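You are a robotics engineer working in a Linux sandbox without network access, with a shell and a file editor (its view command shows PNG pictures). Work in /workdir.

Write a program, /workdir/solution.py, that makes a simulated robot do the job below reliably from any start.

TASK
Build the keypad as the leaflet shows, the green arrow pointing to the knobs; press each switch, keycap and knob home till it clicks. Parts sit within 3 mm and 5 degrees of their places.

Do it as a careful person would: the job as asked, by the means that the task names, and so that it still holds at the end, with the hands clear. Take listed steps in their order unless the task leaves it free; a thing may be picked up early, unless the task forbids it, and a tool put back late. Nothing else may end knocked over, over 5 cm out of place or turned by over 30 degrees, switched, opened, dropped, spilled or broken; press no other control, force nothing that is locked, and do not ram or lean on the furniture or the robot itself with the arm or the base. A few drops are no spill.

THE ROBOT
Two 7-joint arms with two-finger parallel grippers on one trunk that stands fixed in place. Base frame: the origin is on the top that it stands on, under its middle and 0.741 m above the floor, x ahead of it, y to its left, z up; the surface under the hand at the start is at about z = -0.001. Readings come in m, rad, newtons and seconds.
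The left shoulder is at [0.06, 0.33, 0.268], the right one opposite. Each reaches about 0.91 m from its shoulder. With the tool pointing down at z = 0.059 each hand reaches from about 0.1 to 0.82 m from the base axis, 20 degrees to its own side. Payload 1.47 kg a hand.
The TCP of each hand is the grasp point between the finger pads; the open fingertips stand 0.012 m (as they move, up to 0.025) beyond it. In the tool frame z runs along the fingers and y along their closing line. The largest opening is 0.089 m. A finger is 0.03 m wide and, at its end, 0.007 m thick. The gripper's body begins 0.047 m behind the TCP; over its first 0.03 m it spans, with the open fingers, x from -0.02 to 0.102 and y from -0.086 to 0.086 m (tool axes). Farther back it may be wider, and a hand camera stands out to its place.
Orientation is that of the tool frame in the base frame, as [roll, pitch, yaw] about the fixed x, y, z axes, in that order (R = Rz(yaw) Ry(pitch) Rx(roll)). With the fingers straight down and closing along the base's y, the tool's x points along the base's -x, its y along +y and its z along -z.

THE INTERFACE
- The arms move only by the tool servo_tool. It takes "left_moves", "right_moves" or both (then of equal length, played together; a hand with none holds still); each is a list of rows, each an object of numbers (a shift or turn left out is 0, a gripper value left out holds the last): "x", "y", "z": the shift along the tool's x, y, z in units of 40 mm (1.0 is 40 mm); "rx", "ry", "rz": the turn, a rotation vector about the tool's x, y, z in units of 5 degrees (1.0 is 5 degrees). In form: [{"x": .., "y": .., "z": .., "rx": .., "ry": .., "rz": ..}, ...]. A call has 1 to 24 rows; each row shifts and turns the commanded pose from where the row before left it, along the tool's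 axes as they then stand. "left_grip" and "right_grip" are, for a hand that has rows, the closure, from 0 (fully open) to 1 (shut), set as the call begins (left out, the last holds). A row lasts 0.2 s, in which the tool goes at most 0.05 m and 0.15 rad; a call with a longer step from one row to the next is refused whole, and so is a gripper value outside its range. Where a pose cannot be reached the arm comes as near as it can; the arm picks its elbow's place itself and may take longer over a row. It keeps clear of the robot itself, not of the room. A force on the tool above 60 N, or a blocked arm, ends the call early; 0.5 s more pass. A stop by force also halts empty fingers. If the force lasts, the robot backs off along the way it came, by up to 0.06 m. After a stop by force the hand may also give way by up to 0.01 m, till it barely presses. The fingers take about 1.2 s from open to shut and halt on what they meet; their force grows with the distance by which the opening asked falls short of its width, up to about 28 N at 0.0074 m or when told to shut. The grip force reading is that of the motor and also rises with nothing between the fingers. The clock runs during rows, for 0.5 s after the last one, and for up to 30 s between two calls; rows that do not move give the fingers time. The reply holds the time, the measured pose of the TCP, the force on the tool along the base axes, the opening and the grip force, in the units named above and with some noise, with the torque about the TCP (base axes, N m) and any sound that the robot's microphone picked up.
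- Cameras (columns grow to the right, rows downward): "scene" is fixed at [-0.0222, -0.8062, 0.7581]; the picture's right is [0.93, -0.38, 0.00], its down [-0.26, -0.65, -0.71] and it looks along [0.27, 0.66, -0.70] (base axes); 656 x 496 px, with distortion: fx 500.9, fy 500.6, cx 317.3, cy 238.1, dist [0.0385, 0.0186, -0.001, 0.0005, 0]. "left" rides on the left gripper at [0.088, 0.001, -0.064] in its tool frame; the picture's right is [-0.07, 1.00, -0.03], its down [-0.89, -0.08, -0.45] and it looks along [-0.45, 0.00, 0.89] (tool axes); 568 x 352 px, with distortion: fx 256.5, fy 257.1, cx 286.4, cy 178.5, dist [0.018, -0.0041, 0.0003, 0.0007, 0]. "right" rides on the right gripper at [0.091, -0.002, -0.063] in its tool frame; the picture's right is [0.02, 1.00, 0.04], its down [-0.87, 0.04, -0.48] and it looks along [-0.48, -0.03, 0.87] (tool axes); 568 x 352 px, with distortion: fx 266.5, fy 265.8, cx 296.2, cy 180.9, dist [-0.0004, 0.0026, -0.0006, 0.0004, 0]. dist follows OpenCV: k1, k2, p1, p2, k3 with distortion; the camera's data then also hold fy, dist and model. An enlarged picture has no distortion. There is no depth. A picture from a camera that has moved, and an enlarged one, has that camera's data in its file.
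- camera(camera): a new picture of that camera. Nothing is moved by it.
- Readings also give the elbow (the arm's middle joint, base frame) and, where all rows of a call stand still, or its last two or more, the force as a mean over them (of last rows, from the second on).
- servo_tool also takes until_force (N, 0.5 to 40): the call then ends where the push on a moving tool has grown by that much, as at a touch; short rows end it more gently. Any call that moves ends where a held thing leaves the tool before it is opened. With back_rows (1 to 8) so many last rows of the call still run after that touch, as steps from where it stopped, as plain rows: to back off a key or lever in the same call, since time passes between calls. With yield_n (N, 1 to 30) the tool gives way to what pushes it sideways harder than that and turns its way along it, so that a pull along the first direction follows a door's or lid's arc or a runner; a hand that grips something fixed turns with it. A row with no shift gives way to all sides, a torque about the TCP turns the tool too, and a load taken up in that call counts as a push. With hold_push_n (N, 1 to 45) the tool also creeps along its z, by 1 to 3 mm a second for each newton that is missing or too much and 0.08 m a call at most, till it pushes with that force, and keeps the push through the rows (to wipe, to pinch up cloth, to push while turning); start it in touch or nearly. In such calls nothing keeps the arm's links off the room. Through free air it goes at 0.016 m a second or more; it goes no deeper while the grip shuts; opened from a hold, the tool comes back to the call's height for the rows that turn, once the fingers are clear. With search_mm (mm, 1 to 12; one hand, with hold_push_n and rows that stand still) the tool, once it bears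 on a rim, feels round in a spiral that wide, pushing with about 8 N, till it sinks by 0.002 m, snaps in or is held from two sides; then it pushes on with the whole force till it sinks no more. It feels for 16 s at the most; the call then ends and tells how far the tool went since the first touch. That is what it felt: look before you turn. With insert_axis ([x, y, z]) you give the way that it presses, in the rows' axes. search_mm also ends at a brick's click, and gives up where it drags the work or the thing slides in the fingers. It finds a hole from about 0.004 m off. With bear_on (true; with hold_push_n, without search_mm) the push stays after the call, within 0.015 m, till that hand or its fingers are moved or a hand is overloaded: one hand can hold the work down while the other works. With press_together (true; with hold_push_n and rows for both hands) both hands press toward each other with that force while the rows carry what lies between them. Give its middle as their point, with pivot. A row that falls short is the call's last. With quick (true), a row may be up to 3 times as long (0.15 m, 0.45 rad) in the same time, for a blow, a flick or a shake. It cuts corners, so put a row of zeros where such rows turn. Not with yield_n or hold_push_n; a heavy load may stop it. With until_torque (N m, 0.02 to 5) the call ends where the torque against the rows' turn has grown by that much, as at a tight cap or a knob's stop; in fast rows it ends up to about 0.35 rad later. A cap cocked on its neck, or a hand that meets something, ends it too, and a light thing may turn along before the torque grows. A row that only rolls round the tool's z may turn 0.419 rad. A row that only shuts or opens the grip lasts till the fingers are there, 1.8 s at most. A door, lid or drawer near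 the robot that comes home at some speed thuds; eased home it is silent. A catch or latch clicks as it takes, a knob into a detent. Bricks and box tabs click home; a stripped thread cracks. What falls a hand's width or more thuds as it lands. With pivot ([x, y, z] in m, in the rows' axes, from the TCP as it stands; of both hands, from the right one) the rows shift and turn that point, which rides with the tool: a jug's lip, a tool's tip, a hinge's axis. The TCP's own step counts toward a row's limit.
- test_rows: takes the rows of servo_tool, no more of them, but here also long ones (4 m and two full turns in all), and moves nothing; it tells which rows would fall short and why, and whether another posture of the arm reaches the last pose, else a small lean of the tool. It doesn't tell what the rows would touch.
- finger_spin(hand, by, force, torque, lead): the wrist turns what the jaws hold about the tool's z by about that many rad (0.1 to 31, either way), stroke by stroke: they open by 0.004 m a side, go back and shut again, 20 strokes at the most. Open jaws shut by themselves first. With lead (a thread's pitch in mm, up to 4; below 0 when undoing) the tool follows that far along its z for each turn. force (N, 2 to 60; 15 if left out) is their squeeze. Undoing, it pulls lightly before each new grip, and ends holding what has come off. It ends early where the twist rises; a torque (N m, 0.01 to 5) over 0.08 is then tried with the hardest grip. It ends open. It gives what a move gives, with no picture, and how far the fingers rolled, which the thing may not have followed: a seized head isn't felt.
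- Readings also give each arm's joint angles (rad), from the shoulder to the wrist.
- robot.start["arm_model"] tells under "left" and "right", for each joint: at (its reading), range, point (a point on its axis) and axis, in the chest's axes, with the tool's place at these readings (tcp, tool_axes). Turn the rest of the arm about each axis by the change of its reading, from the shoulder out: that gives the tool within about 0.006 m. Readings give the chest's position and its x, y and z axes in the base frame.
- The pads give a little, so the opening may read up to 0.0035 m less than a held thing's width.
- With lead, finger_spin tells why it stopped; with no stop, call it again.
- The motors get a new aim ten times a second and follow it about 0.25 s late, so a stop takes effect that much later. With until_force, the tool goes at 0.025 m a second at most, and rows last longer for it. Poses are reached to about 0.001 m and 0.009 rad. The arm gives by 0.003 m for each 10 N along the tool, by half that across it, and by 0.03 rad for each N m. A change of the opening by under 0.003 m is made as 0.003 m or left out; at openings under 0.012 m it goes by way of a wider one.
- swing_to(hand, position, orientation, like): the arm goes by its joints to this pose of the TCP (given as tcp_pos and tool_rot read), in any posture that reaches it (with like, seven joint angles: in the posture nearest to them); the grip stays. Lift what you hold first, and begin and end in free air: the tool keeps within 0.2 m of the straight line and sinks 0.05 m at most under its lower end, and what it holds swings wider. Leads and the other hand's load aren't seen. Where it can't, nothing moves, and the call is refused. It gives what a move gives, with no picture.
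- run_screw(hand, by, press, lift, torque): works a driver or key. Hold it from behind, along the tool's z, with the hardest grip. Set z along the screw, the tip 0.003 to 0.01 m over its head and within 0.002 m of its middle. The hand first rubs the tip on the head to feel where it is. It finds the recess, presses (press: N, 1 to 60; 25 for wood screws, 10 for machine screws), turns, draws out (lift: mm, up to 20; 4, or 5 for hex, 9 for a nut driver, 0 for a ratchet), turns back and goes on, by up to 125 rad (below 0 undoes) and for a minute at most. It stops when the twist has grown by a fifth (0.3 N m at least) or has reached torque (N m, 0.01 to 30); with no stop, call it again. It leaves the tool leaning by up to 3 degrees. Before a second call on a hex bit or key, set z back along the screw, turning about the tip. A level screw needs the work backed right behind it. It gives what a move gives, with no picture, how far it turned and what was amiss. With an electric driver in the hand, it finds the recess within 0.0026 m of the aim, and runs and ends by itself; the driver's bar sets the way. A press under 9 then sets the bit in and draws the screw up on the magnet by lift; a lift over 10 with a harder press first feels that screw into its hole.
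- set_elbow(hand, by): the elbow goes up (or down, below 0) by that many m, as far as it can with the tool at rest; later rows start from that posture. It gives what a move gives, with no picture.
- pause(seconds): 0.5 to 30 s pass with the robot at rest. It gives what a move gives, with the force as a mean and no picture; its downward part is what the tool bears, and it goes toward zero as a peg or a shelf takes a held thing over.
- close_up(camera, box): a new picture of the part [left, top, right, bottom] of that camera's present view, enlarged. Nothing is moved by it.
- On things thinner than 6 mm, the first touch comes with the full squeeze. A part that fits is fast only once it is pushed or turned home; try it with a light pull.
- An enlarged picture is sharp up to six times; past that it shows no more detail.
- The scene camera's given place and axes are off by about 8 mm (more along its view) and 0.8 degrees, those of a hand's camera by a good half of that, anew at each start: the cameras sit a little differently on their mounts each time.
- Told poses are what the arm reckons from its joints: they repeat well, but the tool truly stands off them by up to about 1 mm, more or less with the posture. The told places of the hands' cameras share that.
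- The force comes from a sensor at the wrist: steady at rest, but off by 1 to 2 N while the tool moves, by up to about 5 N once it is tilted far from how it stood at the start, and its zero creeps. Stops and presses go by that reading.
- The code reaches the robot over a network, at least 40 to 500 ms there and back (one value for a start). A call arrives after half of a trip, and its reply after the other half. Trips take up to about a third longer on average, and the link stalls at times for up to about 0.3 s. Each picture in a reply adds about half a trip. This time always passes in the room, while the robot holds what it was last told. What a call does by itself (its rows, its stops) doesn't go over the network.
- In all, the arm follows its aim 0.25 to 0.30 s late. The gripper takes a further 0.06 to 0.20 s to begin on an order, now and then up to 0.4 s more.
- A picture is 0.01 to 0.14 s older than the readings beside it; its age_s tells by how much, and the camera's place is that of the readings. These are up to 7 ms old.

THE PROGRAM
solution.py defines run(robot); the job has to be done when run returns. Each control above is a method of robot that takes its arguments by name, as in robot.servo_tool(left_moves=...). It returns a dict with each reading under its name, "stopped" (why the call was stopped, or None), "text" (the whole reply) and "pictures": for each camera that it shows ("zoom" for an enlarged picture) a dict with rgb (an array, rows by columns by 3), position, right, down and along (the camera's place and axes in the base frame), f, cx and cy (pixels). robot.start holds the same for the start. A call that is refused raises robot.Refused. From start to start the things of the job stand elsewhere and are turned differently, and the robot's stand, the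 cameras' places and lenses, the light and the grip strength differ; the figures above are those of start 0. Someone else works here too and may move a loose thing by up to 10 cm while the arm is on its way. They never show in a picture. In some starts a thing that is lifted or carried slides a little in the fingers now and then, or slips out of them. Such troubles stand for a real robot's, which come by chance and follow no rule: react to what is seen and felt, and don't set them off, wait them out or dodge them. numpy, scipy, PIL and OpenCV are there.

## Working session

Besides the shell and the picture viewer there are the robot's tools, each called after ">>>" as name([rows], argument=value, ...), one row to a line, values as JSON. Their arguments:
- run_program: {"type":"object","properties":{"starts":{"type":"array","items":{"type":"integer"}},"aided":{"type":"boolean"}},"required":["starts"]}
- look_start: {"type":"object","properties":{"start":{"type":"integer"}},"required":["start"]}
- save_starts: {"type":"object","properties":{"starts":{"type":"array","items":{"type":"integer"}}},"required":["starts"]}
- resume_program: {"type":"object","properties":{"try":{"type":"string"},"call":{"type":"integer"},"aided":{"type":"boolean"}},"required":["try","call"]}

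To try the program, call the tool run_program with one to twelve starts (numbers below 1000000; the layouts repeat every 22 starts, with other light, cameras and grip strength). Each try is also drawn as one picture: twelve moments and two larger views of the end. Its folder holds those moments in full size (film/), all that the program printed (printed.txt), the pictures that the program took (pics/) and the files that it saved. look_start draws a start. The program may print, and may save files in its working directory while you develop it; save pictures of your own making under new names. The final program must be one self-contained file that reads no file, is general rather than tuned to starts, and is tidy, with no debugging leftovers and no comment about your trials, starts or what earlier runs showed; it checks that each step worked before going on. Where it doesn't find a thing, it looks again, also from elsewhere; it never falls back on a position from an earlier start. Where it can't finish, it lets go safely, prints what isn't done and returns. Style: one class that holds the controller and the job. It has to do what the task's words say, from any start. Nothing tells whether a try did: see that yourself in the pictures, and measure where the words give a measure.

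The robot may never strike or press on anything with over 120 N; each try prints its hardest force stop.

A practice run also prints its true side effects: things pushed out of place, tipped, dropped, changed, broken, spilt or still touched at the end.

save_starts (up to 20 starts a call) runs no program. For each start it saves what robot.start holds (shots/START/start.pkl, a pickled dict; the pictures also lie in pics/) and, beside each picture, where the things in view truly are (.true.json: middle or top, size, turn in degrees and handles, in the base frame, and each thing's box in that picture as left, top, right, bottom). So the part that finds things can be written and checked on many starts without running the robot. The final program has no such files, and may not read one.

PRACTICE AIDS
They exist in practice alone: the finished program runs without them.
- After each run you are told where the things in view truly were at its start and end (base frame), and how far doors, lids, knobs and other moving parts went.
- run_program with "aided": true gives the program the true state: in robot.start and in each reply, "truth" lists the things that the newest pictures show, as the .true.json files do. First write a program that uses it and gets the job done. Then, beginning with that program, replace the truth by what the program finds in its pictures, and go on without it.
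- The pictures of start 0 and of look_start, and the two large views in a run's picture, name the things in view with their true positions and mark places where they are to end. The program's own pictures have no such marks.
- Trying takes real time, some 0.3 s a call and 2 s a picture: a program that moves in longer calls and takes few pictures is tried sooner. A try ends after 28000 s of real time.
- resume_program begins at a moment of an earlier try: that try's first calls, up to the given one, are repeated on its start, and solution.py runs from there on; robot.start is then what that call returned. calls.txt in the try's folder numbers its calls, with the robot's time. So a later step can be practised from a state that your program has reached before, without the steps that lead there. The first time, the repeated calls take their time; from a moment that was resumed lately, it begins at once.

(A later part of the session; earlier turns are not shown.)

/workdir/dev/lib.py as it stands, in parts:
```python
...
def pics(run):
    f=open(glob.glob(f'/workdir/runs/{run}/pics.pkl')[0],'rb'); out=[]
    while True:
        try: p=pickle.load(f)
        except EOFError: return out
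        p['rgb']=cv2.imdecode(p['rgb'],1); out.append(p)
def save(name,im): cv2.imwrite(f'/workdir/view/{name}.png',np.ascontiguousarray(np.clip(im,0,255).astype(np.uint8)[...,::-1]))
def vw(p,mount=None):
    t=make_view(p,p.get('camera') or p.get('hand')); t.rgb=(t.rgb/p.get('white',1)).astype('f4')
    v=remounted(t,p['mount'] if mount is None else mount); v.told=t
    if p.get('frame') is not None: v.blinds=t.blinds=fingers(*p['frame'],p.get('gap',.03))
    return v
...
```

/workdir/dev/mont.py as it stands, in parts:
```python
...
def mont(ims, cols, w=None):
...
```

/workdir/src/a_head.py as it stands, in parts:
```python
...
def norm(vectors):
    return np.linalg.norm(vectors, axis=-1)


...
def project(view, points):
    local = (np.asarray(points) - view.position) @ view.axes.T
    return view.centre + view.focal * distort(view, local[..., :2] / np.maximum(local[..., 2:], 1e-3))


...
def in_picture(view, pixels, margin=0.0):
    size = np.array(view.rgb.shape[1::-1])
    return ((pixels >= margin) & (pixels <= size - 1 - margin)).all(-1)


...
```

```bash
cd /workdir && cat src/f_ctrl.py
```

```text
# ---------------------------------------------------------------- the controller and the job

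TRAVEL_HEIGHT = 0.072
# How high over a part's foot the fingertips take it, and how wide it is there.
GRIP_HEIGHT = {"switch": 8.6 * MM, "knob": 3.5 * MM, **dict.fromkeys(COLOURS, 2 * MM)}
GRIP_WIDTH = {"switch": 13.8 * MM, "knob": 21.9 * MM, **dict.fromkeys(COLOURS, 18 * MM)}
# Ways to take a standing part: the hand's tilt in degrees, how many mm the fingertips are ahead of it, and a cost.
GRASPS = [(0, 0, 0.0), (0, 7, 1.5), (0, -7, 1.5), (0, 11, 2.5), (0, -11, 2.5), (20, 9.5, 1.0), (-20, -9.5, 1.0),
          (-25, -10, 1.3), (-25, -2, 2.3), (-30, -6, 2.6), (-30, -1, 3.0), (-30, 3, 4.0),
          (40, 11.3, 2.1), (52, 10, 2.7), (52, 6, 3.7), (52, 2, 4.5)]
# A part that is taken with more tilt than this is set down elsewhere and taken anew.
MOST_TILT = np.radians(27)
# A part that is nearer than this to its home has found the way in.
ENTERED = 2.6 * MM
# The hand tips a fallen part by this much before it sets it down; the part drops the rest of the way onto its foot.
RIGHTING = np.radians(80)


class KeypadJob:
    """Drives the robot through the job.

    A step that doesn't work out raises RuntimeError and is tried again. A search in vain raises LookupError.
    """

    def __init__(self, robot):
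        self.robot = robot
        self.readings = dict(robot.start)
        self.first_views = {name: make_view(picture, name) for name, picture in robot.start["pictures"].items()}
        self.lens = {hand: self.in_tool_frame(self.first_views[hand], *self.frame(hand)) for hand in HANDS}
        self.mount = {name: np.zeros(6) for name in self.first_views}
        self.random = np.random.default_rng(0)
        self.clicks = 0
        self.table = -0.005
        self.scale = 0.96
        self.white = np.ones(3)
        self.leaflet = self.walls = self.colours = self.case = None
        self.calibrations = {}
        self.held = dict.fromkeys(HANDS)
        self.failed_poses = {hand: [] for hand in HANDS}
        self.failed_seats = Counter()
        self.parts = []
        self.bare_spots = []
        self.letdowns = []
        self.snags = np.zeros((0, 3))
        self.trace = None
        self.vain_searches = 0
        self.stacks = [["hole"] for _ in SOCKETS] + [["shaft"] for _ in SHAFTS]

    # ------------------------------------------------------------ moving

    def frame(self, hand):
        """The measured TCP and tool axes."""
        return (np.array(self.readings[hand + "_tcp_pos"]),
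                Rotation.from_euler("xyz", self.readings[hand + "_tool_rot"]).as_matrix())

    def pose(self, hand):
        return pose_of(*self.frame(hand))

    def gap(self, hand):
        return self.readings[hand + "_finger_gap"]

    def force(self, hand):
        return np.array(self.readings[hand + "_force"])

    def joints(self, hand):
        return np.array(self.readings[hand + "_joint angles"])

    def balls(self, hand):
        return arm_balls(hand, self.joints(hand))

    def servo(self, hand, rows, opening=None, **options):
        """Runs rows of the tool's servo. Returns whether a touch that was asked for ended them."""
        grip = {} if opening is None else {hand + "_grip": 1 - opening / FULL_OPENING}
        for batch in np.array_split(rows, -(-len(rows) // 24)):
            start = self.pose(hand)[:3]
            reply = self.robot.servo_tool(**{hand + "_moves": list(batch)}, **grip, **options)
            self.readings.update(reply)
            self.clicks += any(line.startswith("heard") and ("snap" in line or "click" in line)
                               for line in reply["text"].splitlines())
            if self.held[hand] and (self.gap(hand) < 5 * MM or "left the tool" in (reply["stopped"] or "")):
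                # The loss is felt late, so the part lies some way back.
                back = start - self.pose(hand)[:3]
                self.held[hand], self.trace = None, self.pose(hand)[:3] + min(norm(back), 0.09) * unit(back)
                raise RuntimeError(f"a part slipped out of the {hand} hand")
            if reply["stopped"] and options:
                return True
            if reply["stopped"] or "out of reach" in reply["text"]:
                raise RuntimeError(f"the {hand} hand was {reply['stopped'] or 'short of its aim'}")
        return False

    def move(self, hand, *path, step=0.045, rest=1, **options):
        """Goes through these poses on straight lines, then rests for so many rows."""
        start = self.pose(hand)
        start[3] = path[0][3] - wrap(path[0][3] - start[3])
        frames = list(zip(*tool_frames(steps_along([start, *path], step, 0.14))))
        return self.servo(hand, rows_through(self.frame(hand), frames) + [{}] * rest, **options)

    def feel(self, hand, goal, slow, pace=1.5 * MM):
        """Goes straight to a pose, the last stretch at this pace for each row, but stops at a touch. Returns whether it did."""
        way = wrap(goal - self.pose(hand))
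        length = norm(way[:3])
        left = np.arange(0, min(slow, length - MM) + 0.1 * MM, pace)[:0:-1]
        return self.move(hand, *(goal - way * rest / length for rest in left), goal, step=5 * MM, rest=0, until_force=4.0)

    def shift(self, hand, by, times=1, **options):
        """Shifts the tool by a vector, without a turn."""
        tcp, axes = self.frame(hand)
        return self.servo(hand, rows_through((tcp, axes), [(tcp + by, axes)]) * times, **options)

    def settle(self, hand, goal, tolerance):
        """Trims the pose till it is this near the goal along each axis, or as near as a few tries get it."""
        for gain in 1.0, 0.7, 0.5:
            error = goal[:3] - self.pose(hand)[:3]
            if (abs(error) < tolerance).all():
                break
            self.shift(hand, gain * error)

    def above(self, pose):
        """Where the hand hovers over a low pose. Beside a pedestal, which bulges out above, that is farther out."""
        height = self.table + TRAVEL_HEIGHT + FINGER_HALF * abs(np.sin(pose[4]))
        outward = min((lifted(pose[:3] - shoulder, 0) for shoulder in SHOULDER.values()), key=norm)
        slant = np.clip((0.15 - norm(outward)) / 0.04, 0, 1) * np.clip(1.5 * unit(outward) @ heading(pose[3]), -1, 1)
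        return pose_at(pose[:3] + slant * max(height - pose[2], 0) * heading(pose[3]), height, *pose[3:])

    def rise(self, hand):
        if self.pose(hand)[2] < self.above(self.pose(hand))[2] - 5 * MM:
            self.move(hand, self.above(self.pose(hand)), step=0.02)

    def get_clear(self, hand):
        """Lifts a hand that a failed step has left low, aslant if the robot itself is in the way."""
        start = self.pose(hand)
        over = self.above(start)
        if start[2] < over[2] - 5 * MM:
            goals = [over, *self.best_first(hand, over + np.pad(0.04 * circle(8), [(0, 0), (0, 3)]))]
            self.move(hand, next((goal for goal in goals if self.in_reach(hand, np.linspace(start, goal, 5))), over), step=0.02)

    def set_opening(self, hand, opening):
        self.servo(hand, [{}, {}], opening)

    def judge(self, hand, joints):
        """For each posture, the room that it has to spare, and a cost for coming near anything or near a joint's end."""
        balls = arm_balls(hand, joints)
        normals, offsets = self.walls
        room = (np.minimum(leaflet_gap(self.leaflet, balls), (offsets - balls @ normals.T).min(2)) - RADII).min(1)
        over_work = balls[..., 2] - self.table - 0.012
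        if self.calibrations:
            over_work = np.minimum(over_work, norm(np.maximum(abs(on_body(self.case, balls)) - (*CASE_HALF, 0.02), 0)))
        own = body_gap(balls)
        cost = (60 * np.maximum(0.035 - room, 0) + 30 * np.maximum(0.025 - own, 0) + 250 * np.maximum(0.006 - own, 0)
                + 8 * np.maximum(abs(joints) - JOINT_LIMITS + 0.2, 0).sum(1)
                + 3 * np.maximum(1.0 - joints[:, 3], 0) + 4 * np.clip(0.4 - joints[:, 5], 0, 0.8))
        return np.min([room - 3 * MM, (over_work - RADII)[:, :FINGER_BALL].min(1) - 3 * MM, own + 6 * MM], axis=0), cost

    def pose_costs(self, hand, poses):
        """How ill each pose suits the hand. Poses like one that has failed cost more."""
        joints, awkward = likely_joints(hand, poses)
        spare, costs = self.judge(hand, joints)
        for failed in self.failed_poses[hand]:
            costs += 2.5 * (abs(wrap(poses - failed)) < (0.02, 0.02, np.inf, 0.25, 0.15)).all(-1)
        return np.where(spare < 0, np.inf, costs + awkward)

    def effort(self, hand, poses):
        """The cost of each pose and of the way there."""
        way = wrap(poses - self.pose(hand))
        return self.pose_costs(hand, poses) + 0.3 * norm(way[:, :3]) + 0.08 * abs(way[:, 3])

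    def best_first(self, hand, poses, extra=0.0):
        """The poses that the hand may take, the easiest first."""
        costs = self.effort(hand, poses) + extra
        return poses[np.argsort(costs)[:np.isfinite(costs).sum()]]

    def in_reach(self, hand, path):
        """Asks the robot whether the hand can follow this path from where it is."""
        poses = steps_along(path, 0.2, 0.9)
        rows = rows_through(self.frame(hand), list(zip(*tool_frames(poses))))
        try:
            return "would fall short" not in self.robot.test_rows(**{hand + "_moves": rows})["text"]
        except self.robot.Refused:
            return False

    def routes(self, hand, stops):
        """Paths through these poses on which the arm keeps clear of the room and of its joints' ends, best first.

        Each goes to the first stop by way of a middle pose, on the straight line or off it.
        """
        start, joints = self.pose(hand), self.joints(hand)
        short_turn = wrap(stops[0][3] - start[3])
        paths = []
        for swing in short_turn, short_turn - np.copysign(2 * np.pi, short_turn):
            ends = np.array(stops) + (0, 0, 0, start[3] + swing - stops[0][3], 0)
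            spread = np.linspace(0, 1, 60)[:, None]
            shares = 0.5 + self.random.uniform(-0.5, 0.5, (60, 4))[:, [0, 0, 1, 2, 3]] * (spread > 0)
            detours = self.random.normal(0, 1, (60, 5)) * (0.15, 0.15, 0.08, 0.7, 0.15) * spread
            detours[:, 2] = np.maximum(detours[:, 2], 0)
            paths += [[start, via, *ends] for via in start + shares * (ends[0] - start) + detours]
        paths = np.array(paths)
        poses = np.concatenate([np.linspace(paths[:, leg], paths[:, leg + 1], 13 if leg < 2 else 5, axis=1)[:, bool(leg):]
                                for leg in range(len(stops) + 1)], axis=1)
        postures = tracked_joints(hand, joints, poses)
        flat = postures.reshape(-1, 7)
        spare, costs = (np.reshape(values, poses.shape[:2]) for values in self.judge(hand, flat))
        apart = arms_gaps(arm_balls(hand, flat), self.balls(other(hand))).min(1).reshape(spare.shape)
        spare, costs = np.minimum(spare, apart), costs + 60 * np.maximum(0.03 - apart, 0)
        rows = np.maximum(norm(np.diff(paths[..., :3], axis=1)) / 0.045, norm(np.diff(paths[..., 3:], axis=1)) / 0.14)
        drift = postures[:, -1] - likely_joints(hand, stops[-1])[0]
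        totals = 0.05 * rows.sum(1) + costs.max(1) + 3 * costs.mean(1) + 0.5 * norm(drift)
        # An arm that begins too near something may stay so only while it sets out.
        least = min(spare[0, 0] - 2 * MM, 0) * (np.arange(poses.shape[1]) < 8)
        sound = ((spare >= least).all(1) & (abs(drift[:, 6]) < 2.0) & (abs(np.diff(postures, axis=1)) < 0.9).all((1, 2))
                 & (abs(postures) < np.maximum(JOINT_LIMITS, abs(joints) + 0.005)).all((1, 2)))
        return paths[sound][np.argsort(totals[sound])]

    def route(self, hand, stops):
        """A path to the first of these poses, from which the others are in reach; or None."""
        return next((list(path[:3]) for path in self.routes(hand, stops)[:7:3] if self.in_reach(hand, path)), None)

    def follow(self, hand, path, opening=None):
        """Goes along a path and comes to rest. The elbow sags to one side over many moves, so it is lifted again."""
        self.move(hand, *steps_along(path, 1.0, 2.5), rest=2, opening=opening)
        upright, awkward = likely_joints(hand, self.pose(hand))
        sag = np.subtract(*arm_frames(hand, [upright[0], self.joints(hand)])[0][3])
        if np.isfinite(awkward[0]) and norm(sag) > 0.07 and sag[2] > 0.015:
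            with contextlib.suppress(self.robot.Refused):
                self.readings.update(self.robot.set_elbow(hand=hand, by=round(float(sag[2]) - 0.002, 3)))

    def park(self, hand, needed):
        """Takes an arm farther from the postures that the other one needs, if it is in their way."""
        def hindrance(joints):
            gaps = arms_gaps(arm_balls(hand, joints), needed)
            return 20 * np.maximum(0.2 - gaps[:, ELBOW_BALL:].min(1), 0) + 80 * np.maximum(0.04 - gaps.min(1), 0)

        if arms_gaps(self.balls(hand), needed).min() > 0.04:
            return
        spots = np.array([pose_at(SHOULDER[hand] + reach * heading(bearing), self.table + height, bearing + roll)
                          for reach in (0.26, 0.33, 0.42, 0.52) for bearing in np.radians(np.arange(-90, 91, 15))
                          for height in (0.1, 0.17, 0.33) for roll in np.radians([-120, -60, 0, 60, 120])])
        costs = hindrance(likely_joints(hand, spots)[0])
        for spot in self.best_first(hand, spots, np.where(costs < hindrance(self.joints(hand)) - 0.3, costs, np.inf))[:6]:
            path = self.route(hand, [spot])
            if path:
                return self.follow(hand, path)

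    def travel(self, hand, *stops, opening=None):
        """Goes to the first pose if all are in reach from there, and comes to rest. Returns whether it did."""
        if not np.isfinite(self.pose_costs(hand, np.array(stops))).all():
            return False
        way = steps_along([self.pose(hand), *stops], 0.08, 10)
        self.park(other(hand), arm_balls(hand, likely_joints(hand, way)[0]))
        self.failed_poses[hand].append(stops[-1])
        path = self.route(hand, stops)
        if path:
            self.follow(hand, path, opening)
            self.failed_poses[hand].pop()
        return bool(path)

    # ------------------------------------------------------------ looking

    @staticmethod
    def in_tool_frame(view, tcp, axes):
        return Item(**{**vars(view), "position": (view.position - tcp) @ axes, "axes": view.axes @ axes})

    def view_from(self, hand, tcp, axes):
        """The geometry of the hand's camera with the tool in this frame."""
        lens = remounted(self.lens[hand], self.mount[hand])
        return Item(**{**vars(lens), "position": tcp + axes @ lens.position, "axes": lens.axes @ axes.T,
                       "blinds": fingers(tcp, axes, 0.02)})

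    def look(self, camera, at=None, radius=0.02):
        """A picture of all that the camera sees, or an enlarged one of the surroundings of a point."""
        wide = self.view_from(camera, *self.frame(camera)) if camera in HANDS else self.first_views[camera]
        size = np.array(wide.rgb.shape[1::-1])
        half, middle = size / 2, size / 2
        if at is not None:
            depth = max((at - wide.position) @ wide.axes[2], 0.02)
            half = half * np.clip(radius * wide.focal[1] / depth / half[1], 1 / 6, 1)
            middle = np.clip(project(wide, at), half, size - half)
        box = np.r_[middle - half, middle + half].round().astype(int).tolist()
        told = make_view(self.robot.close_up(camera=camera, box=box)["pictures"]["zoom"], camera)
        told.rgb = (told.rgb / self.white).astype(np.float32)
        if camera in HANDS:
            told.blinds = fingers(*self.frame(camera), self.gap(camera))
        view = remounted(told, self.mount[camera])
        view.told = told
        return view

    def look_around(self):
        """Yields sets of views: those of the start, then new ones as the hands turn round where they are.

        The room isn't known yet, so only such moves are made as leave the upper arms all but still.
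        """
        yield list(self.first_views.values())
        starts = {hand: (self.pose(hand), self.joints(hand), self.balls(hand)) for hand in HANDS}
        for roll, hand in itertools.product(np.radians([30, 75, 120, 165, 210, 255]), HANDS):
            start, joints, balls = starts[hand]
            for lift in 0.08, 0.04, 0.0:
                goal = start + (0, 0, lift, roll * np.sign(joints[6]) * JOINT_SIGNS[hand][6], 0)
                path = [self.pose(hand), self.pose(hand) + wrap(goal - self.pose(hand))]
                postures = tracked_joints(hand, self.joints(hand), steps_along(path, 0.045, 0.14)[None])[0]
                swept = arm_balls(hand, postures)
                if (norm(swept - balls)[:, :FOREARM_BALL].max() < 0.02 + 0.015 * roll
                        and (abs(postures[-1]) < JOINT_LIMITS).all()
                        and arms_gaps(swept, self.balls(other(hand))).min() > 0 and self.in_reach(hand, path)):
                    self.move(hand, path[1], rest=2)
                    yield [self.look(hand), self.look("scene")]
                    break

    def read_leaflet(self):
        """Finds the leaflet's plan; takes from it the order of the caps, the room's layout and the light's colour."""
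        for views in self.look_around():
            panels = [find_panel(self.look(glimpse.view.camera, radius=0.09,
                                           at=on_level(glimpse.view, glimpse.corners.mean(0), PANEL_PLACE[2])))
                      for glimpse in filter(None, map(find_panel, views))]
            panels = sorted(filter(None, panels), key=lambda panel: panel.misfit)
            if panels:
                self.colours = panels[0].colours
                grey = np.mean([panel.grey for panel in panels], axis=0)
                self.white = grey / grey.mean()
                self.leaflet = locate_leaflet(panels)
                self.walls = likely_walls(self.leaflet, np.vstack([self.balls(hand) for hand in HANDS]))
                return
        raise LookupError("the leaflet is nowhere to be seen")

    def sight(self, view, points):
        """Which of these points the view shows well, with nothing of the robot in front of them."""
        line = points - view.position
        seen = (in_picture(view, project(view, points), 18) & (norm(line) < 0.48) & (unit(line)[:, 2] < -0.55)
                & ~hidden(view.position, points, view.blinds))
        between = view.position + line[:, None] * np.linspace(0.3, 1, 12)[:, None]
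        seen &= np.minimum(leaflet_gap(self.leaflet, between), rods_gap(between)).min(1) > 0
        idle = self.balls(other(view.camera))[0, WRIST_BALL:]
        return seen & ((norm(between[:, ::2, None] - idle) - RADII[WRIST_BALL:]).min((1, 2)) > 0.01)

    def survey(self, hands=HANDS, focus=None):
        """Yields views from one place after another, each showing what has so far been seen least.

        The surroundings of the focus come first, and from several sides.
        """
        grid = np.array(list(itertools.product(np.arange(-0.62, 0.64, 0.04), np.arange(-0.54, 0.15, 0.04), [0])))
        cells = lifted(self.leaflet.origin + grid @ self.leaflet.axes.T, self.table)
        interest = np.exp(-0.5 * norm((grid[:, :2] - (0, -0.18)) / (0.3, 0.17)) ** 2) * (cells[:, 0] > -0.03)
        if focus is not None:
            interest += 500 * np.exp(-0.5 * (norm((cells - focus)[:, :2]) / 0.07) ** 2)
        spots, sights = [], []
        for hand in hands:
            poses = np.array([pose_at(SHOULDER[hand] + reach * heading(bearing), self.table + 0.2, bearing + roll)
                              for reach, bearing, roll in self.random.uniform((0.22, -1.7, -2.4), (0.6, 1.7, 2.4), (400, 3))])
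            for pose in poses[self.pose_costs(hand, poses) < 0.5][:100]:
                spots.append((hand, pose))
                sights.append(self.sight(self.view_from(hand, *next(zip(*tool_frames(pose)))), cells))
        for _ in range(min(len(spots), 16)):
            best = np.argmax(sights @ interest)
            sights.pop(best)
            hand, pose = spots.pop(best)
            if self.travel(hand, pose, opening=None if self.held[hand] else 0.0):
                view = self.look(hand)
                interest[self.sight(view, cells)] *= 0.12
                yield view
```

```bash
cd /workdir && cat src/a_head.py; cat dev/lib.py; cat dev/sab2.py; ls runs/025_start27 | head -30
```

```text
"""Builds the keypad: seven switches, then two rows of keycaps as the leaflet shows, then two knobs.

Lengths are in metres in the base frame. The shapes of the parts are given at nominal size and are
multiplied by the scale that is measured on the case.
"""
import contextlib
import itertools
from collections import Counter
from types import SimpleNamespace as Item

import cv2
import numpy as np
from scipy.optimize import least_squares, linear_sum_assignment
from scipy.spatial import ConvexHull
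from scipy.spatial.distance import cdist
from scipy.spatial.transform import Rotation

MM = 0.001
UP = np.array([0.0, 0.0, 1.0])
HANDS = ("left", "right")
SQUARE = np.array([(-1.0, -1.0), (1.0, -1.0), (1.0, 1.0), (-1.0, 1.0)])

# The case, in its own frame: origin in the middle of the plate, x toward the knobs.
# The sockets are listed in the order in which the leaflet caps them.
CASE_HALF = np.array([82, 50]) * MM
CASE_HEIGHT = 24 * MM
SOCKETS = np.array([(26 * k - 48.6, 22) for k in range(3)] + [(26 * k - 61.6, -24) for k in range(4)]) * MM
SHAFTS = np.array([(56, 22), (56, -24)]) * MM
SEATS = np.vstack([SOCKETS, SHAFTS])
COLOURS = ("red", "yellow", "green", "blue", "purple", "white", "black")
TRAY_HEIGHT = 12 * MM
NEEDED = ("switch",) * len(SOCKETS) + COLOURS + ("knob",) * len(SHAFTS)


# ---------------------------------------------------------------- geometry and cameras

def turn(axis, angle):
    return Rotation.from_euler(axis, angle).as_matrix()


def wrap(angle, period=2 * np.pi):
    return (angle + period / 2) % period - period / 2


def norm(vectors):
    return np.linalg.norm(vectors, axis=-1)


def unit(vectors):
    return vectors / np.maximum(norm(vectors), 1e-12)[..., None]


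def lifted(points, z):
    """Points of a plane at the height z."""
    points = np.asarray(points, float)[..., :2]
    return np.concatenate([points, np.full(points.shape[:-1] + (1,), z)], -1)


def make_view(picture, camera):
    """A picture with its camera's data; pixel centres lie on whole numbers."""
    axes = Rotation.from_matrix([picture["right"], picture["down"], picture["along"]]).as_matrix()
    return Item(rgb=np.ascontiguousarray(picture["rgb"], np.float32), camera=camera, axes=axes, blinds=[],
                position=np.array(picture["position"], float),
                focal=np.array([picture["f"], picture.get("fy", picture["f"])], float),
                centre=np.array([picture["cx"], picture["cy"]], float) - 0.5,
                dist=np.array(picture.get("dist", np.zeros(5)), float))


def remounted(view, mount):
    """The view with its camera shifted by mount[:3] and turned by mount[3:], in its own axes."""
    return Item(**{**vars(view), "position": view.position + mount[:3] @ view.axes,
                   "axes": Rotation.from_rotvec(mount[3:]).as_matrix().T @ view.axes})


def distort(view, flat):
    k1, k2, p1, p2 = view.dist[:4]
    x, y = flat[..., 0], flat[..., 1]
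    r2 = np.minimum(x * x + y * y, 3.0)
    gain = 1 + k1 * r2 + k2 * r2 * r2
    return np.stack([x * gain + 2 * p1 * x * y + p2 * (r2 + 2 * x * x),
                     y * gain + p1 * (r2 + 2 * y * y) + 2 * p2 * x * y], -1)


def project(view, points):
    local = (np.asarray(points) - view.position) @ view.axes.T
    return view.centre + view.focal * distort(view, local[..., :2] / np.maximum(local[..., 2:], 1e-3))


def rays(view, pixels):
    seen = (np.asarray(pixels, float) - view.centre) / view.focal
    flat = seen
    for _ in range(6):
        flat = flat + seen - distort(view, flat)
    return unit(lifted(flat, 1.0) @ view.axes)


def on_level(view, pixels, z):
    """Where the rays through these pixels meet the level plane at z."""
    ray = rays(view, pixels)
    return view.position + ray * ((z - view.position[2]) / np.minimum(ray[..., 2:], -1e-3))


def in_picture(view, pixels, margin=0.0):
    size = np.array(view.rgb.shape[1::-1])
    return ((pixels >= margin) & (pixels <= size - 1 - margin)).all(-1)


def sample(image, pixels):
    """Bilinear samples of an image at an (n, m, 2) array of pixels."""
    return cv2.remap(image, np.ascontiguousarray(pixels, np.float32), None, cv2.INTER_LINEAR,
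                     borderMode=cv2.BORDER_REPLICATE)


def dark_quads(grey, levels, min_area, opening):
    """Four-sided dark patches, corners clockwise in the picture, each listed once."""
    found = []
    for level in levels:
        mask = cv2.morphologyEx((grey < level).astype(np.uint8), cv2.MORPH_OPEN,
                                np.ones((opening, opening), np.uint8))
        for contour in cv2.findContours(mask, cv2.RETR_LIST, cv2.CHAIN_APPROX_NONE)[0]:
            area = -cv2.contourArea(contour, True)
            if area < min_area:
                continue
            hull = cv2.convexHull(contour).astype(np.float32)
            if len(hull) < 4 or area < 0.85 * cv2.contourArea(hull):
                continue
            quad = cv2.approxPolyN(hull, 4).reshape(-1, 2)
            if len(quad) != 4 or area < 0.82 * cv2.contourArea(quad):
                continue
            if all(norm(quad[:, None] - known).min(1).max() > 1.5 for known in found):
                found.append(quad)
    return found
import glob, sys, pickle, json, os, time
sys.path.insert(0,'/workdir/dev'); from mont import mont
exec(compile(''.join(open(_f).read() for _f in sorted(glob.glob('/workdir/src/*.py'))),'/workdir/solution.py','exec'))
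np.set_printoptions(suppress=True,linewidth=200,precision=3)
def shot(i): return pickle.load(open(f'/workdir/shots/{i}/start.pkl','rb'))
def truth(i):
    out=[]
    for f in glob.glob(f'/workdir/shots/{i%22}/pics/*.true.json')+glob.glob(f'/workdir/shots/{i%22}/extra*.json'):
        for t in json.load(open(f))['things']:
            if not any(t['centre']==o['centre'] for o in out): out.append(t)
    return out
def pics(run):
    f=open(glob.glob(f'/workdir/runs/{run}/pics.pkl')[0],'rb'); out=[]
    while True:
        try: p=pickle.load(f)
        except EOFError: return out
        p['rgb']=cv2.imdecode(p['rgb'],1); out.append(p)
def save(name,im): cv2.imwrite(f'/workdir/view/{name}.png',np.ascontiguousarray(np.clip(im,0,255).astype(np.uint8)[...,::-1]))
def vw(p,mount=None):
    t=make_view(p,p.get('camera') or p.get('hand')); t.rgb=(t.rgb/p.get('white',1)).astype('f4')
    v=remounted(t,p['mount'] if mount is None else mount); v.told=t
    if p.get('frame') is not None: v.blinds=t.blinds=fingers(*p['frame'],p.get('gap',.03))
    return v
def draw(v,things,zoom=2,gain=1.3,crop=None,blinds=(),spacing=.6e-3,text=None):
    im=cv2.resize(np.clip(v.rgb*gain,0,255).astype('u1'),None,fx=zoom,fy=zoom,interpolation=cv2.INTER_CUBIC)
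    if things:
        m=match_edges(v,things,.5e-3,spacing); s=support(m)
        for u,k in zip(project(v,m.points),s): cv2.circle(im,tuple((((u+.5)*zoom-.5)*16).round().astype(int).tolist()),12,(0,255,0) if k>.5 else (255,0,0),-1,cv2.LINE_AA,4)
    if crop:
        c=(project(v,in_room(things[0],(0,0,.008)))*zoom).astype(int) if things else np.array(im.shape[1::-1])//2; im=cv2.getRectSubPix(im,(crop,crop),tuple(map(float,c)))
    if text: cv2.putText(im,text,(3,14),0,.45,(255,255,0),1)
    return im
def carried(p):
    tcp,ax=p['frame']; return moved(body(*p['held'],p['scale']),tcp,ax,np.zeros(3))
import re
def moves(run):
    out=[]
    for l in open(f'/workdir/runs/{run}/log.txt'):
        m=re.match(r'(\d+) (\S+) ([lr]) t(\d+) \[(.*?)\].*\| q (\[.*\])',l)
        if m: p=np.array(m[5].split(),float); out.append(Item(n=int(m[1]),who=m[2],h='left' if m[3]=='l' else 'right',pose=np.r_[p[:3]/1000,np.radians(p[3:])],q=np.array(eval(m[6]))))
    return out
def scatter(x,y,c,xr,yr,title='',cr=(-35,65)):
    im=np.full((330,440,3),255,'u1'); P=lambda a,b:(int(35+(a-xr[0])/(xr[1]-xr[0])*395),int(310-(b-yr[0])/(yr[1]-yr[0])*295))
    for a in np.linspace(*xr,9): cv2.line(im,P(a,yr[0]),P(a,yr[1]),(220,)*3); cv2.putText(im,'%g'%a,(P(a,0)[0]-12,324),0,.35,0)
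    for b in np.linspace(*yr,9): cv2.line(im,P(xr[0],b),P(xr[1],b),(220,)*3); cv2.putText(im,'%g'%b,(2,P(0,b)[1]+4),0,.35,0)
    col=cv2.applyColorMap(np.uint8(np.clip((np.array(c)-cr[0])/(cr[1]-cr[0]),0,1)*255)[:,None],cv2.COLORMAP_JET)[:,0,::-1]
    for a,b,k in zip(x,y,col): cv2.circle(im,P(a,b),3,k.tolist(),-1)
    cv2.putText(im,title,(40,11),0,.4,0); return im
def setq(j,h,q):
    o,a=arm_frames(h,q); j.readings.update({h+'_joint angles':q,h+'_tcp_pos':o[6][0],h+'_tool_rot':Rotation.from_matrix(a[6][0]).as_euler('xyz')})
def state(run,n):
    r=Item(start=shot(0),Refused=KeyError); j=KeypadJob(r); vars(j).update(pickle.load(open(f'/workdir/runs/{run}/state_{n}.pkl','rb')))
    for m in moves(run):
        if m.n<=n: setq(j,m.h,m.q)
    j.in_reach=lambda *a:True
    return j
def P(p): return np.r_[p[:3]*1000,np.degrees(wrap(p[3:]))].round().astype(int).tolist()
# saboteur: drops parts over the case (or the tray of layout 5) to practise the recovery
_ins=KeypadJob.insert
def insert(j,h,seat):
    rng=vars(j).setdefault('_rng',np.random.default_rng(int(abs(j.case.place[0])*1e7)))
    todo=vars(j).setdefault('_todo',{int(rng.integers(0,4)),int(rng.integers(4,7)),int(rng.integers(7,11)),int(rng.integers(11,14)),int(rng.integers(14,16))})
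    k=sum(len(s)-1 for s in j.stacks)
    if k in todo:
        todo.discard(k)
        at=in_room(j.case,(*rng.uniform(-.8,.8,2)*CASE_HALF,0))
        if norm(j.leaflet.origin[:2]-(.5,.0))<.12 and norm(j.case.place[:2]-(.232,-.102))<.02: at=np.array([.207,.08,0])+rng.uniform(-.01,.01,3)
        ps=np.array([j.above(pose_at(at,0,y,j.pose(h)[4])) for y in j.pose(h)[3]+np.arange(8)*np.pi/4])
        if any(j.travel(h,p) for p in j.best_first(h,ps)[:3]):
            log('SABOTAGE',j.held[h].kind,_p(j.pose(h))); j.held[h]=None; j.trace=j.pose(h)[:3]+rng.uniform(-.03,.03,3)
            j.set_opening(h,.05); j.set_opening(h,0.0)
            log('SETBACK sab dropped'); e=RuntimeError('sab'); e.told=1; raise e
    return _ins(j,h,seat)
KeypadJob.insert=insert
def run(robot):
    r=Spy(robot); j=r.job=KeypadJob(r)
    try: j.work(); log('DONE' if all(k in j.stacks[s] for s,k in j.steps()) else 'GAVE UP')
    except Exception: log('FAILED',traceback.format_exc())
calls.txt
film
film.png
log.txt
pics
pics.pkl
printed.txt
solution.py
state_1151.pkl
state_1166.pkl
state_119.pkl
state_137.pkl
state_151.pkl
state_175.pkl
state_196.pkl
state_275.pkl
state_533.pkl
state_55.pkl
state_555.pkl
state_573.pkl
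state_587.pkl
state_649.pkl
state_671.pkl
state_691.pkl
state_703.pkl
state_760.pkl
state_782.pkl
state_805.pkl
state_829.pkl
state_849.pkl
```

```bash
cd /workdir && cat dev/spy.py | head -90; cat dev/l.sh; dev/l.sh 025_start65 160 300 170 | grep -v "travel\|survey" | head -70
```

```text
# ---- development wrapper: logs calls, keeps pictures
import pickle, time, traceback, copy
np.set_printoptions(suppress=True,linewidth=250,precision=4)
LOG=open('log.txt','w')
def log(*a): print(*a,file=LOG,flush=True)
def _f(v,d=1): return ' '.join(str(round(float(x),d)) for x in v)
def _p(p): return _f(np.r_[p[:3]*1000,np.degrees(wrap(p[3:]))])
class Spy:
    def __init__(s,r): s.r=r; s.start=r.start; s.Refused=r.Refused; s.n=0; s.truth=r.start.get('truth'); s.f=open('pics.pkl','wb'); s.tag=''; s.job=None
    def __getattr__(s,name):
        def call(**kw):
            try: o=getattr(s.r,name)(**kw)
            except s.Refused as e: s.n+=1; log(s.n,'REFUSED',name,e); raise
            s.n+=1
            if o.get('truth'): s.truth=o['truth']
            who='/'.join([f.name for f in traceback.extract_stack()[-9:-1] if f.name not in('servo','move','look','wrapped','<genexpr>','persist','in_reach','route','follow','<lambda>')][-2:])
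            if name=='test_rows':
                if 'every row' not in o['text'] or o['text'] not in vars(s).setdefault('texts',set()): vars(s).setdefault('texts',set()).add(o['text']); log(s.n,'test',who,o['text'][:330].replace('\n',' / '))
            elif name in('close_up','camera'):
                p=dict(list(o['pictures'].values())[0]); p['rgb']=cv2.imencode('.jpg',p['rgb'],[1,97,cv2.IMWRITE_JPEG_SAMPLING_FACTOR,cv2.IMWRITE_JPEG_SAMPLING_FACTOR_444])[1]; j=s.job
                pickle.dump(dict(p,n=s.n,camera=kw['camera'],tag=s.tag,who=who,truth=o.get('truth'),white=j.white,mount=j.mount[kw['camera']],table=j.table,scale=j.scale,case=j.case and (j.case.place,j.case.axes),gap=j.gap(kw['camera']) if kw['camera']!='scene' else 0,held=(lambda b:b and (b.kind,b.place,b.axes))(j.held.get(kw['camera'])),frame=j.frame(kw['camera']) if kw['camera']!='scene' else None,stacks=j.stacks),s.f); s.f.flush()
                log(s.n,'pic',who,s.tag)
            else:
                h=kw.get('hand') or ('left' if 'left_moves' in kw else 'right')
                extra=[l[:200] for l in o['text'].split('\n') if not l.startswith(('clock','left_','right_','chest','hardest','stops so','head pan')) and 'joints allow' not in l]
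                extra=['TOUCH' if 'as much as was asked' in l else 'SANK' if 'sank and bears' in l else l.replace('the '+h+' tool went since the first touch','went') for l in extra]
                if name=='set_elbow': extra=['ELBOW',kw['by'],s.job.readings[h+'_elbow'],o[h+'_elbow']]+extra
                p=pose_of(np.array(o[h+'_tcp_pos']),Rotation.from_euler('xyz',o[h+'_tool_rot']).as_matrix())
                log(s.n,who,h[0],'t%.0f'%o['clock'],'[%s]'%_p(p),'F',_f(o[h+'_force']),'g%.1f'%(o[h+'_finger_gap']*1000),*extra,'| q',o[h+'_joint angles'])
            return o
        return call

def _wrap(name,fmt,pre=None):
    cls=hasattr(KeypadJob,name); f=getattr(KeypadJob,name) if cls else globals()[name]
    def wrapped(*a,**k):
        if pre: pre(*a)
        try: o=f(*a,**k)
        except RuntimeError as e:
            if not getattr(e,'told',0): log('SETBACK',name,e); e.told=1
            raise
        t=fmt and fmt(o,*a)
        if t: log('  #',name,t)
        return o
    if cls: setattr(KeypadJob,name,wrapped)
    else: globals()[name]=wrapped
def _b(b): return '%s [%s] yaw %.1f'%(b.kind,_f(b.place*1000),np.degrees(yaw_of(b)))+(' tip %.0f'%np.degrees(np.arccos(np.clip(b.axes[2,2],-1,1))) if b.axes[2,2]<.9995 else '')
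def _state(j,*a):
    log('STEP',*a,'n',j.robot.n,'cpu %.0f'%time.process_time())
    d={k:v for k,v in vars(j).items() if k not in('robot','first_views','lens','readings')}
    d['calibrations']={h:Item(height=c.height,scale=c.scale) for h,c in j.calibrations.items()}
    pickle.dump(d,open('state_%d.pkl'%j.robot.n,'wb'))
def _rel(j,h): c=j.carried(h); k=np.argmin(norm(SEATS-on_body(j.case,c.place)[:2])); return _f((c.place-seated(j.case,k,c.kind).place)@turn('z',j.pose(h)[3])*1000)
_wrap('find_part',lambda o,*a:(o.likeness>.5 or len(a)>5 and a[5]==GLARE) and _b(o)+' like %.2f'%o.likeness)
_wrap('find_held',lambda o,v,b,ax:'%s d[%s] r[%s] like %.2f'%(o.kind,_f((middle_of(o)-middle_of(b))@ax*1000),_f(np.degrees(Rotation.from_matrix(o.axes@b.axes.T).as_rotvec()@ax)),o.likeness))
_wrap('fit_case',lambda o,*a:_b(o)+' like %.2f seen %d'%(o.likeness,o.seen))
_wrap('fit_mount',lambda o,*a:'[%s] %s s %.4f dis %.2f n %d'%(_f(o[0]*1000),_b(o[1]),o[1].scale,o[2]*1000,len(a[0])))
_wrap('fit',None,_state)
_wrap('drag_clear',None,lambda j,p:log('DRAG',_b(p)))
def _pre(j,h,*path):
    s=j.pose(h); s[3]=path[0][3]-wrap(path[0][3]-s[3]); j._q=tracked_joints(h,j.joints(h),steps_along([s,*path],.045,.14)[None])[0,-1]; j._goal=path[-1]
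def _post(o,j,h,*a):
    d=norm(arm_balls(h,j._q)-j.balls(h)).max()
    return d>.04 and norm(j.pose(h)[:3]-j._goal[:3])<.02 and 'SWERVE %s %.0f %s %s'%(h,d*1000,_f(j._q,2),_f(j.joints(h),2))
_wrap('move',_post,_pre)
_wrap('inspect',lambda *a:'OK')
_wrap('calibrate',None,lambda j,h:log('CAL',h))
_wrap('seek_parts',lambda o,j,*a:'PARTS missing %s'%dict(j.missing()),lambda j,*a:log('SEEK',dict(j.missing())))
_wrap('travel',lambda o,j,h,*s:not o and 'FAILED %s %s'%(h,_p(s[-1])))
_wrap('put_down',None,lambda j,h,*a:log('PUTDOWN',h))
_wrap('push_home',lambda o,j,h,*a:'PRESS %s %s %s t%.0f %s > %s'%(o,h[0],j.held[h].kind,np.degrees(j.pose(h)[4]),j._from,_rel(j,h)),lambda j,h,*a:vars(j).update(_from=_rel(j,h),_n=j.robot.n))
_press=KeypadJob.press
def wrapped(j,h,f,**k):
    if j.held[h]: j._from+=' > %s%s'%(_rel(j,h),' SEARCHED'*(j.robot.n>j._n+1))
    n=j.robot.n; c=j.clicks; r=_press(j,h,f,**k); o=j.clicks>c
    if j.held[h]: j._from+=' push%d %s'%(j.robot.n-n,'' if o else 'NOCLICK')
    else: log('PRESS TOP',o,j.robot.n-n)
    return r
KeypadJob.press=wrapped
#!/bin/bash
# usage: l.sh run from_call to_call [width]
awk -v a=$2 -v b=$3 '{if($1+0>0)n=$1+0} n>=a&&n<=b' /workdir/runs/$1/log.txt | cut -d'|' -f1 | grep -v "^[0-9]* pic " | sed 's/ hand would fall short: row [0-9, ]*//; s/ (1 is at the shoulder)//' | cut -c1-${4:-140}
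SABOTAGE switch 380.1 46.2 63.0 77.0 0.3
162 insert/set_opening l t234 [380.1 46.3 63.0 77.0 0.3] F 0.4 0.2 -0.1 g49.6 
163 insert/set_opening l t236 [380.1 46.3 62.9 77.0 0.3] F 0.5 0.1 -0.1 g0.0 
SETBACK sab dropped
STEP 3 switch n 163 cpu 34
SEEK {'switch': 1}
  # find_part switch [328.5 54.6 12.7] yaw 19.0 like 0.51
  # find_part switch [489.5 -61.0 3.6] yaw 177.8 tip 139 like 0.67
  # find_part switch [413.3 -208.8 -0.8] yaw -12.8 tip 103 like 0.51
  # find_part switch [452.1 206.4 1.7] yaw 74.6 like 0.65
  # find_part switch [455.8 217.9 7.6] yaw -108.0 tip 78 like 0.53
  # find_part switch [453.8 211.0 14.7] yaw -107.5 tip 139 like 0.51
  # seek_parts PARTS missing {}
  # find_part switch [452.8 209.3 1.7] yaw 71.6 like 0.72
  # find_part switch [453.9 213.6 10.4] yaw -107.1 tip 103 like 0.40
  # find_part switch [455.1 220.1 7.6] yaw -102.8 tip 78 like 0.58
  # find_part switch [454.2 215.3 14.7] yaw -104.9 tip 139 like 0.37
247 pick/feel l t343 [452.7 209.5 9.0 71.6 0.0] F 0.4 -0.2 0.2 g20.7 
248 settle/shift l t343 [452.9 209.5 10.0 71.6 0.0] F 0.3 -0.2 0.0 g20.7 
249 pick/set_opening l t345 [453.0 209.5 10.0 71.6 0.0] F 0.4 -0.2 0.2 g0.0 
250 pick/set_opening l t346 [453.0 209.5 10.0 71.6 0.0] F 0.6 -0.2 0.0 g20.7 
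SETBACK fit the switch could not be taken where it was seen
252 build/get_clear l t348 [453.4 209.3 62.6 71.6 0.0] F 0.4 0.0 0.1 g20.7 
STEP 3 switch n 252 cpu 109
SEEK {'switch': 1}
  # find_part switch [452.2 205.4 3.6] yaw -109.3 tip 139 like 0.52
  # find_part switch [453.1 208.4 1.7] yaw 73.4 like 0.50
  # find_part switch [456.1 220.6 7.6] yaw -103.9 tip 78 like 0.56
  # find_part switch [197.8 226.7 1.7] yaw 23.1 like 0.52
```

```bash
cd /workdir && cat > /tmp/a.py <<'E'
exec(open('/workdir/dev/lib.py').read())
ps=pics('025_start65')
T=np.array([.358,.046,.022])
ims=[]
for p in ps:
    if p['n']>163 and len(ims)<12:
        v=vw(p); u=project(v,T)
        d=v.focal[0]/norm(T-v.position)*1e-3
        if in_picture(v,u,30) and d>3.0:
            im=cv2.getRectSubPix(np.clip(v.rgb*1.5,0,255).astype('u1'),(int(d*60),int(d*60)),tuple(map(float,u)))
            im=cv2.resize(im,(300,300)); cv2.putText(im,str(p['n']),(3,14),0,.45,(255,255,0),1); ims.append(im)
save('a',mont(ims,4))
E
python /tmp/a.py; cat dev/mont.py
```

```text
import cv2, numpy as np, sys
def mont(ims, cols, w=None):
    if w: ims=[cv2.resize(i,(w,int(i.shape[0]*w/i.shape[1])),interpolation=cv2.INTER_AREA) for i in ims]
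    H=max(i.shape[0] for i in ims); W=max(i.shape[1] for i in ims)
    rows=(len(ims)+cols-1)//cols
    out=np.zeros((rows*H,cols*W,3),np.uint8)
    for k,i in enumerate(ims):
        if i.ndim==2: i=np.dstack([i]*3)
        r,c=divmod(k,cols); out[r*H:r*H+i.shape[0],c*W:c*W+i.shape[1]]=i
    return out
if __name__=='__main__':
    out,cols,w=sys.argv[1],int(sys.argv[2]),int(sys.argv[3])
    ims=[]
    for f in sys.argv[4:]:
        i=cv2.imread(f)
        if w: i=cv2.resize(i,(w,int(i.shape[0]*w/i.shape[1])),interpolation=cv2.INTER_AREA)
        cv2.putText(i,f[-28:],(2,12),0,0.4,(0,255,255),1); ims.append(i)
    cv2.imwrite(out,mont(ims,cols))
```

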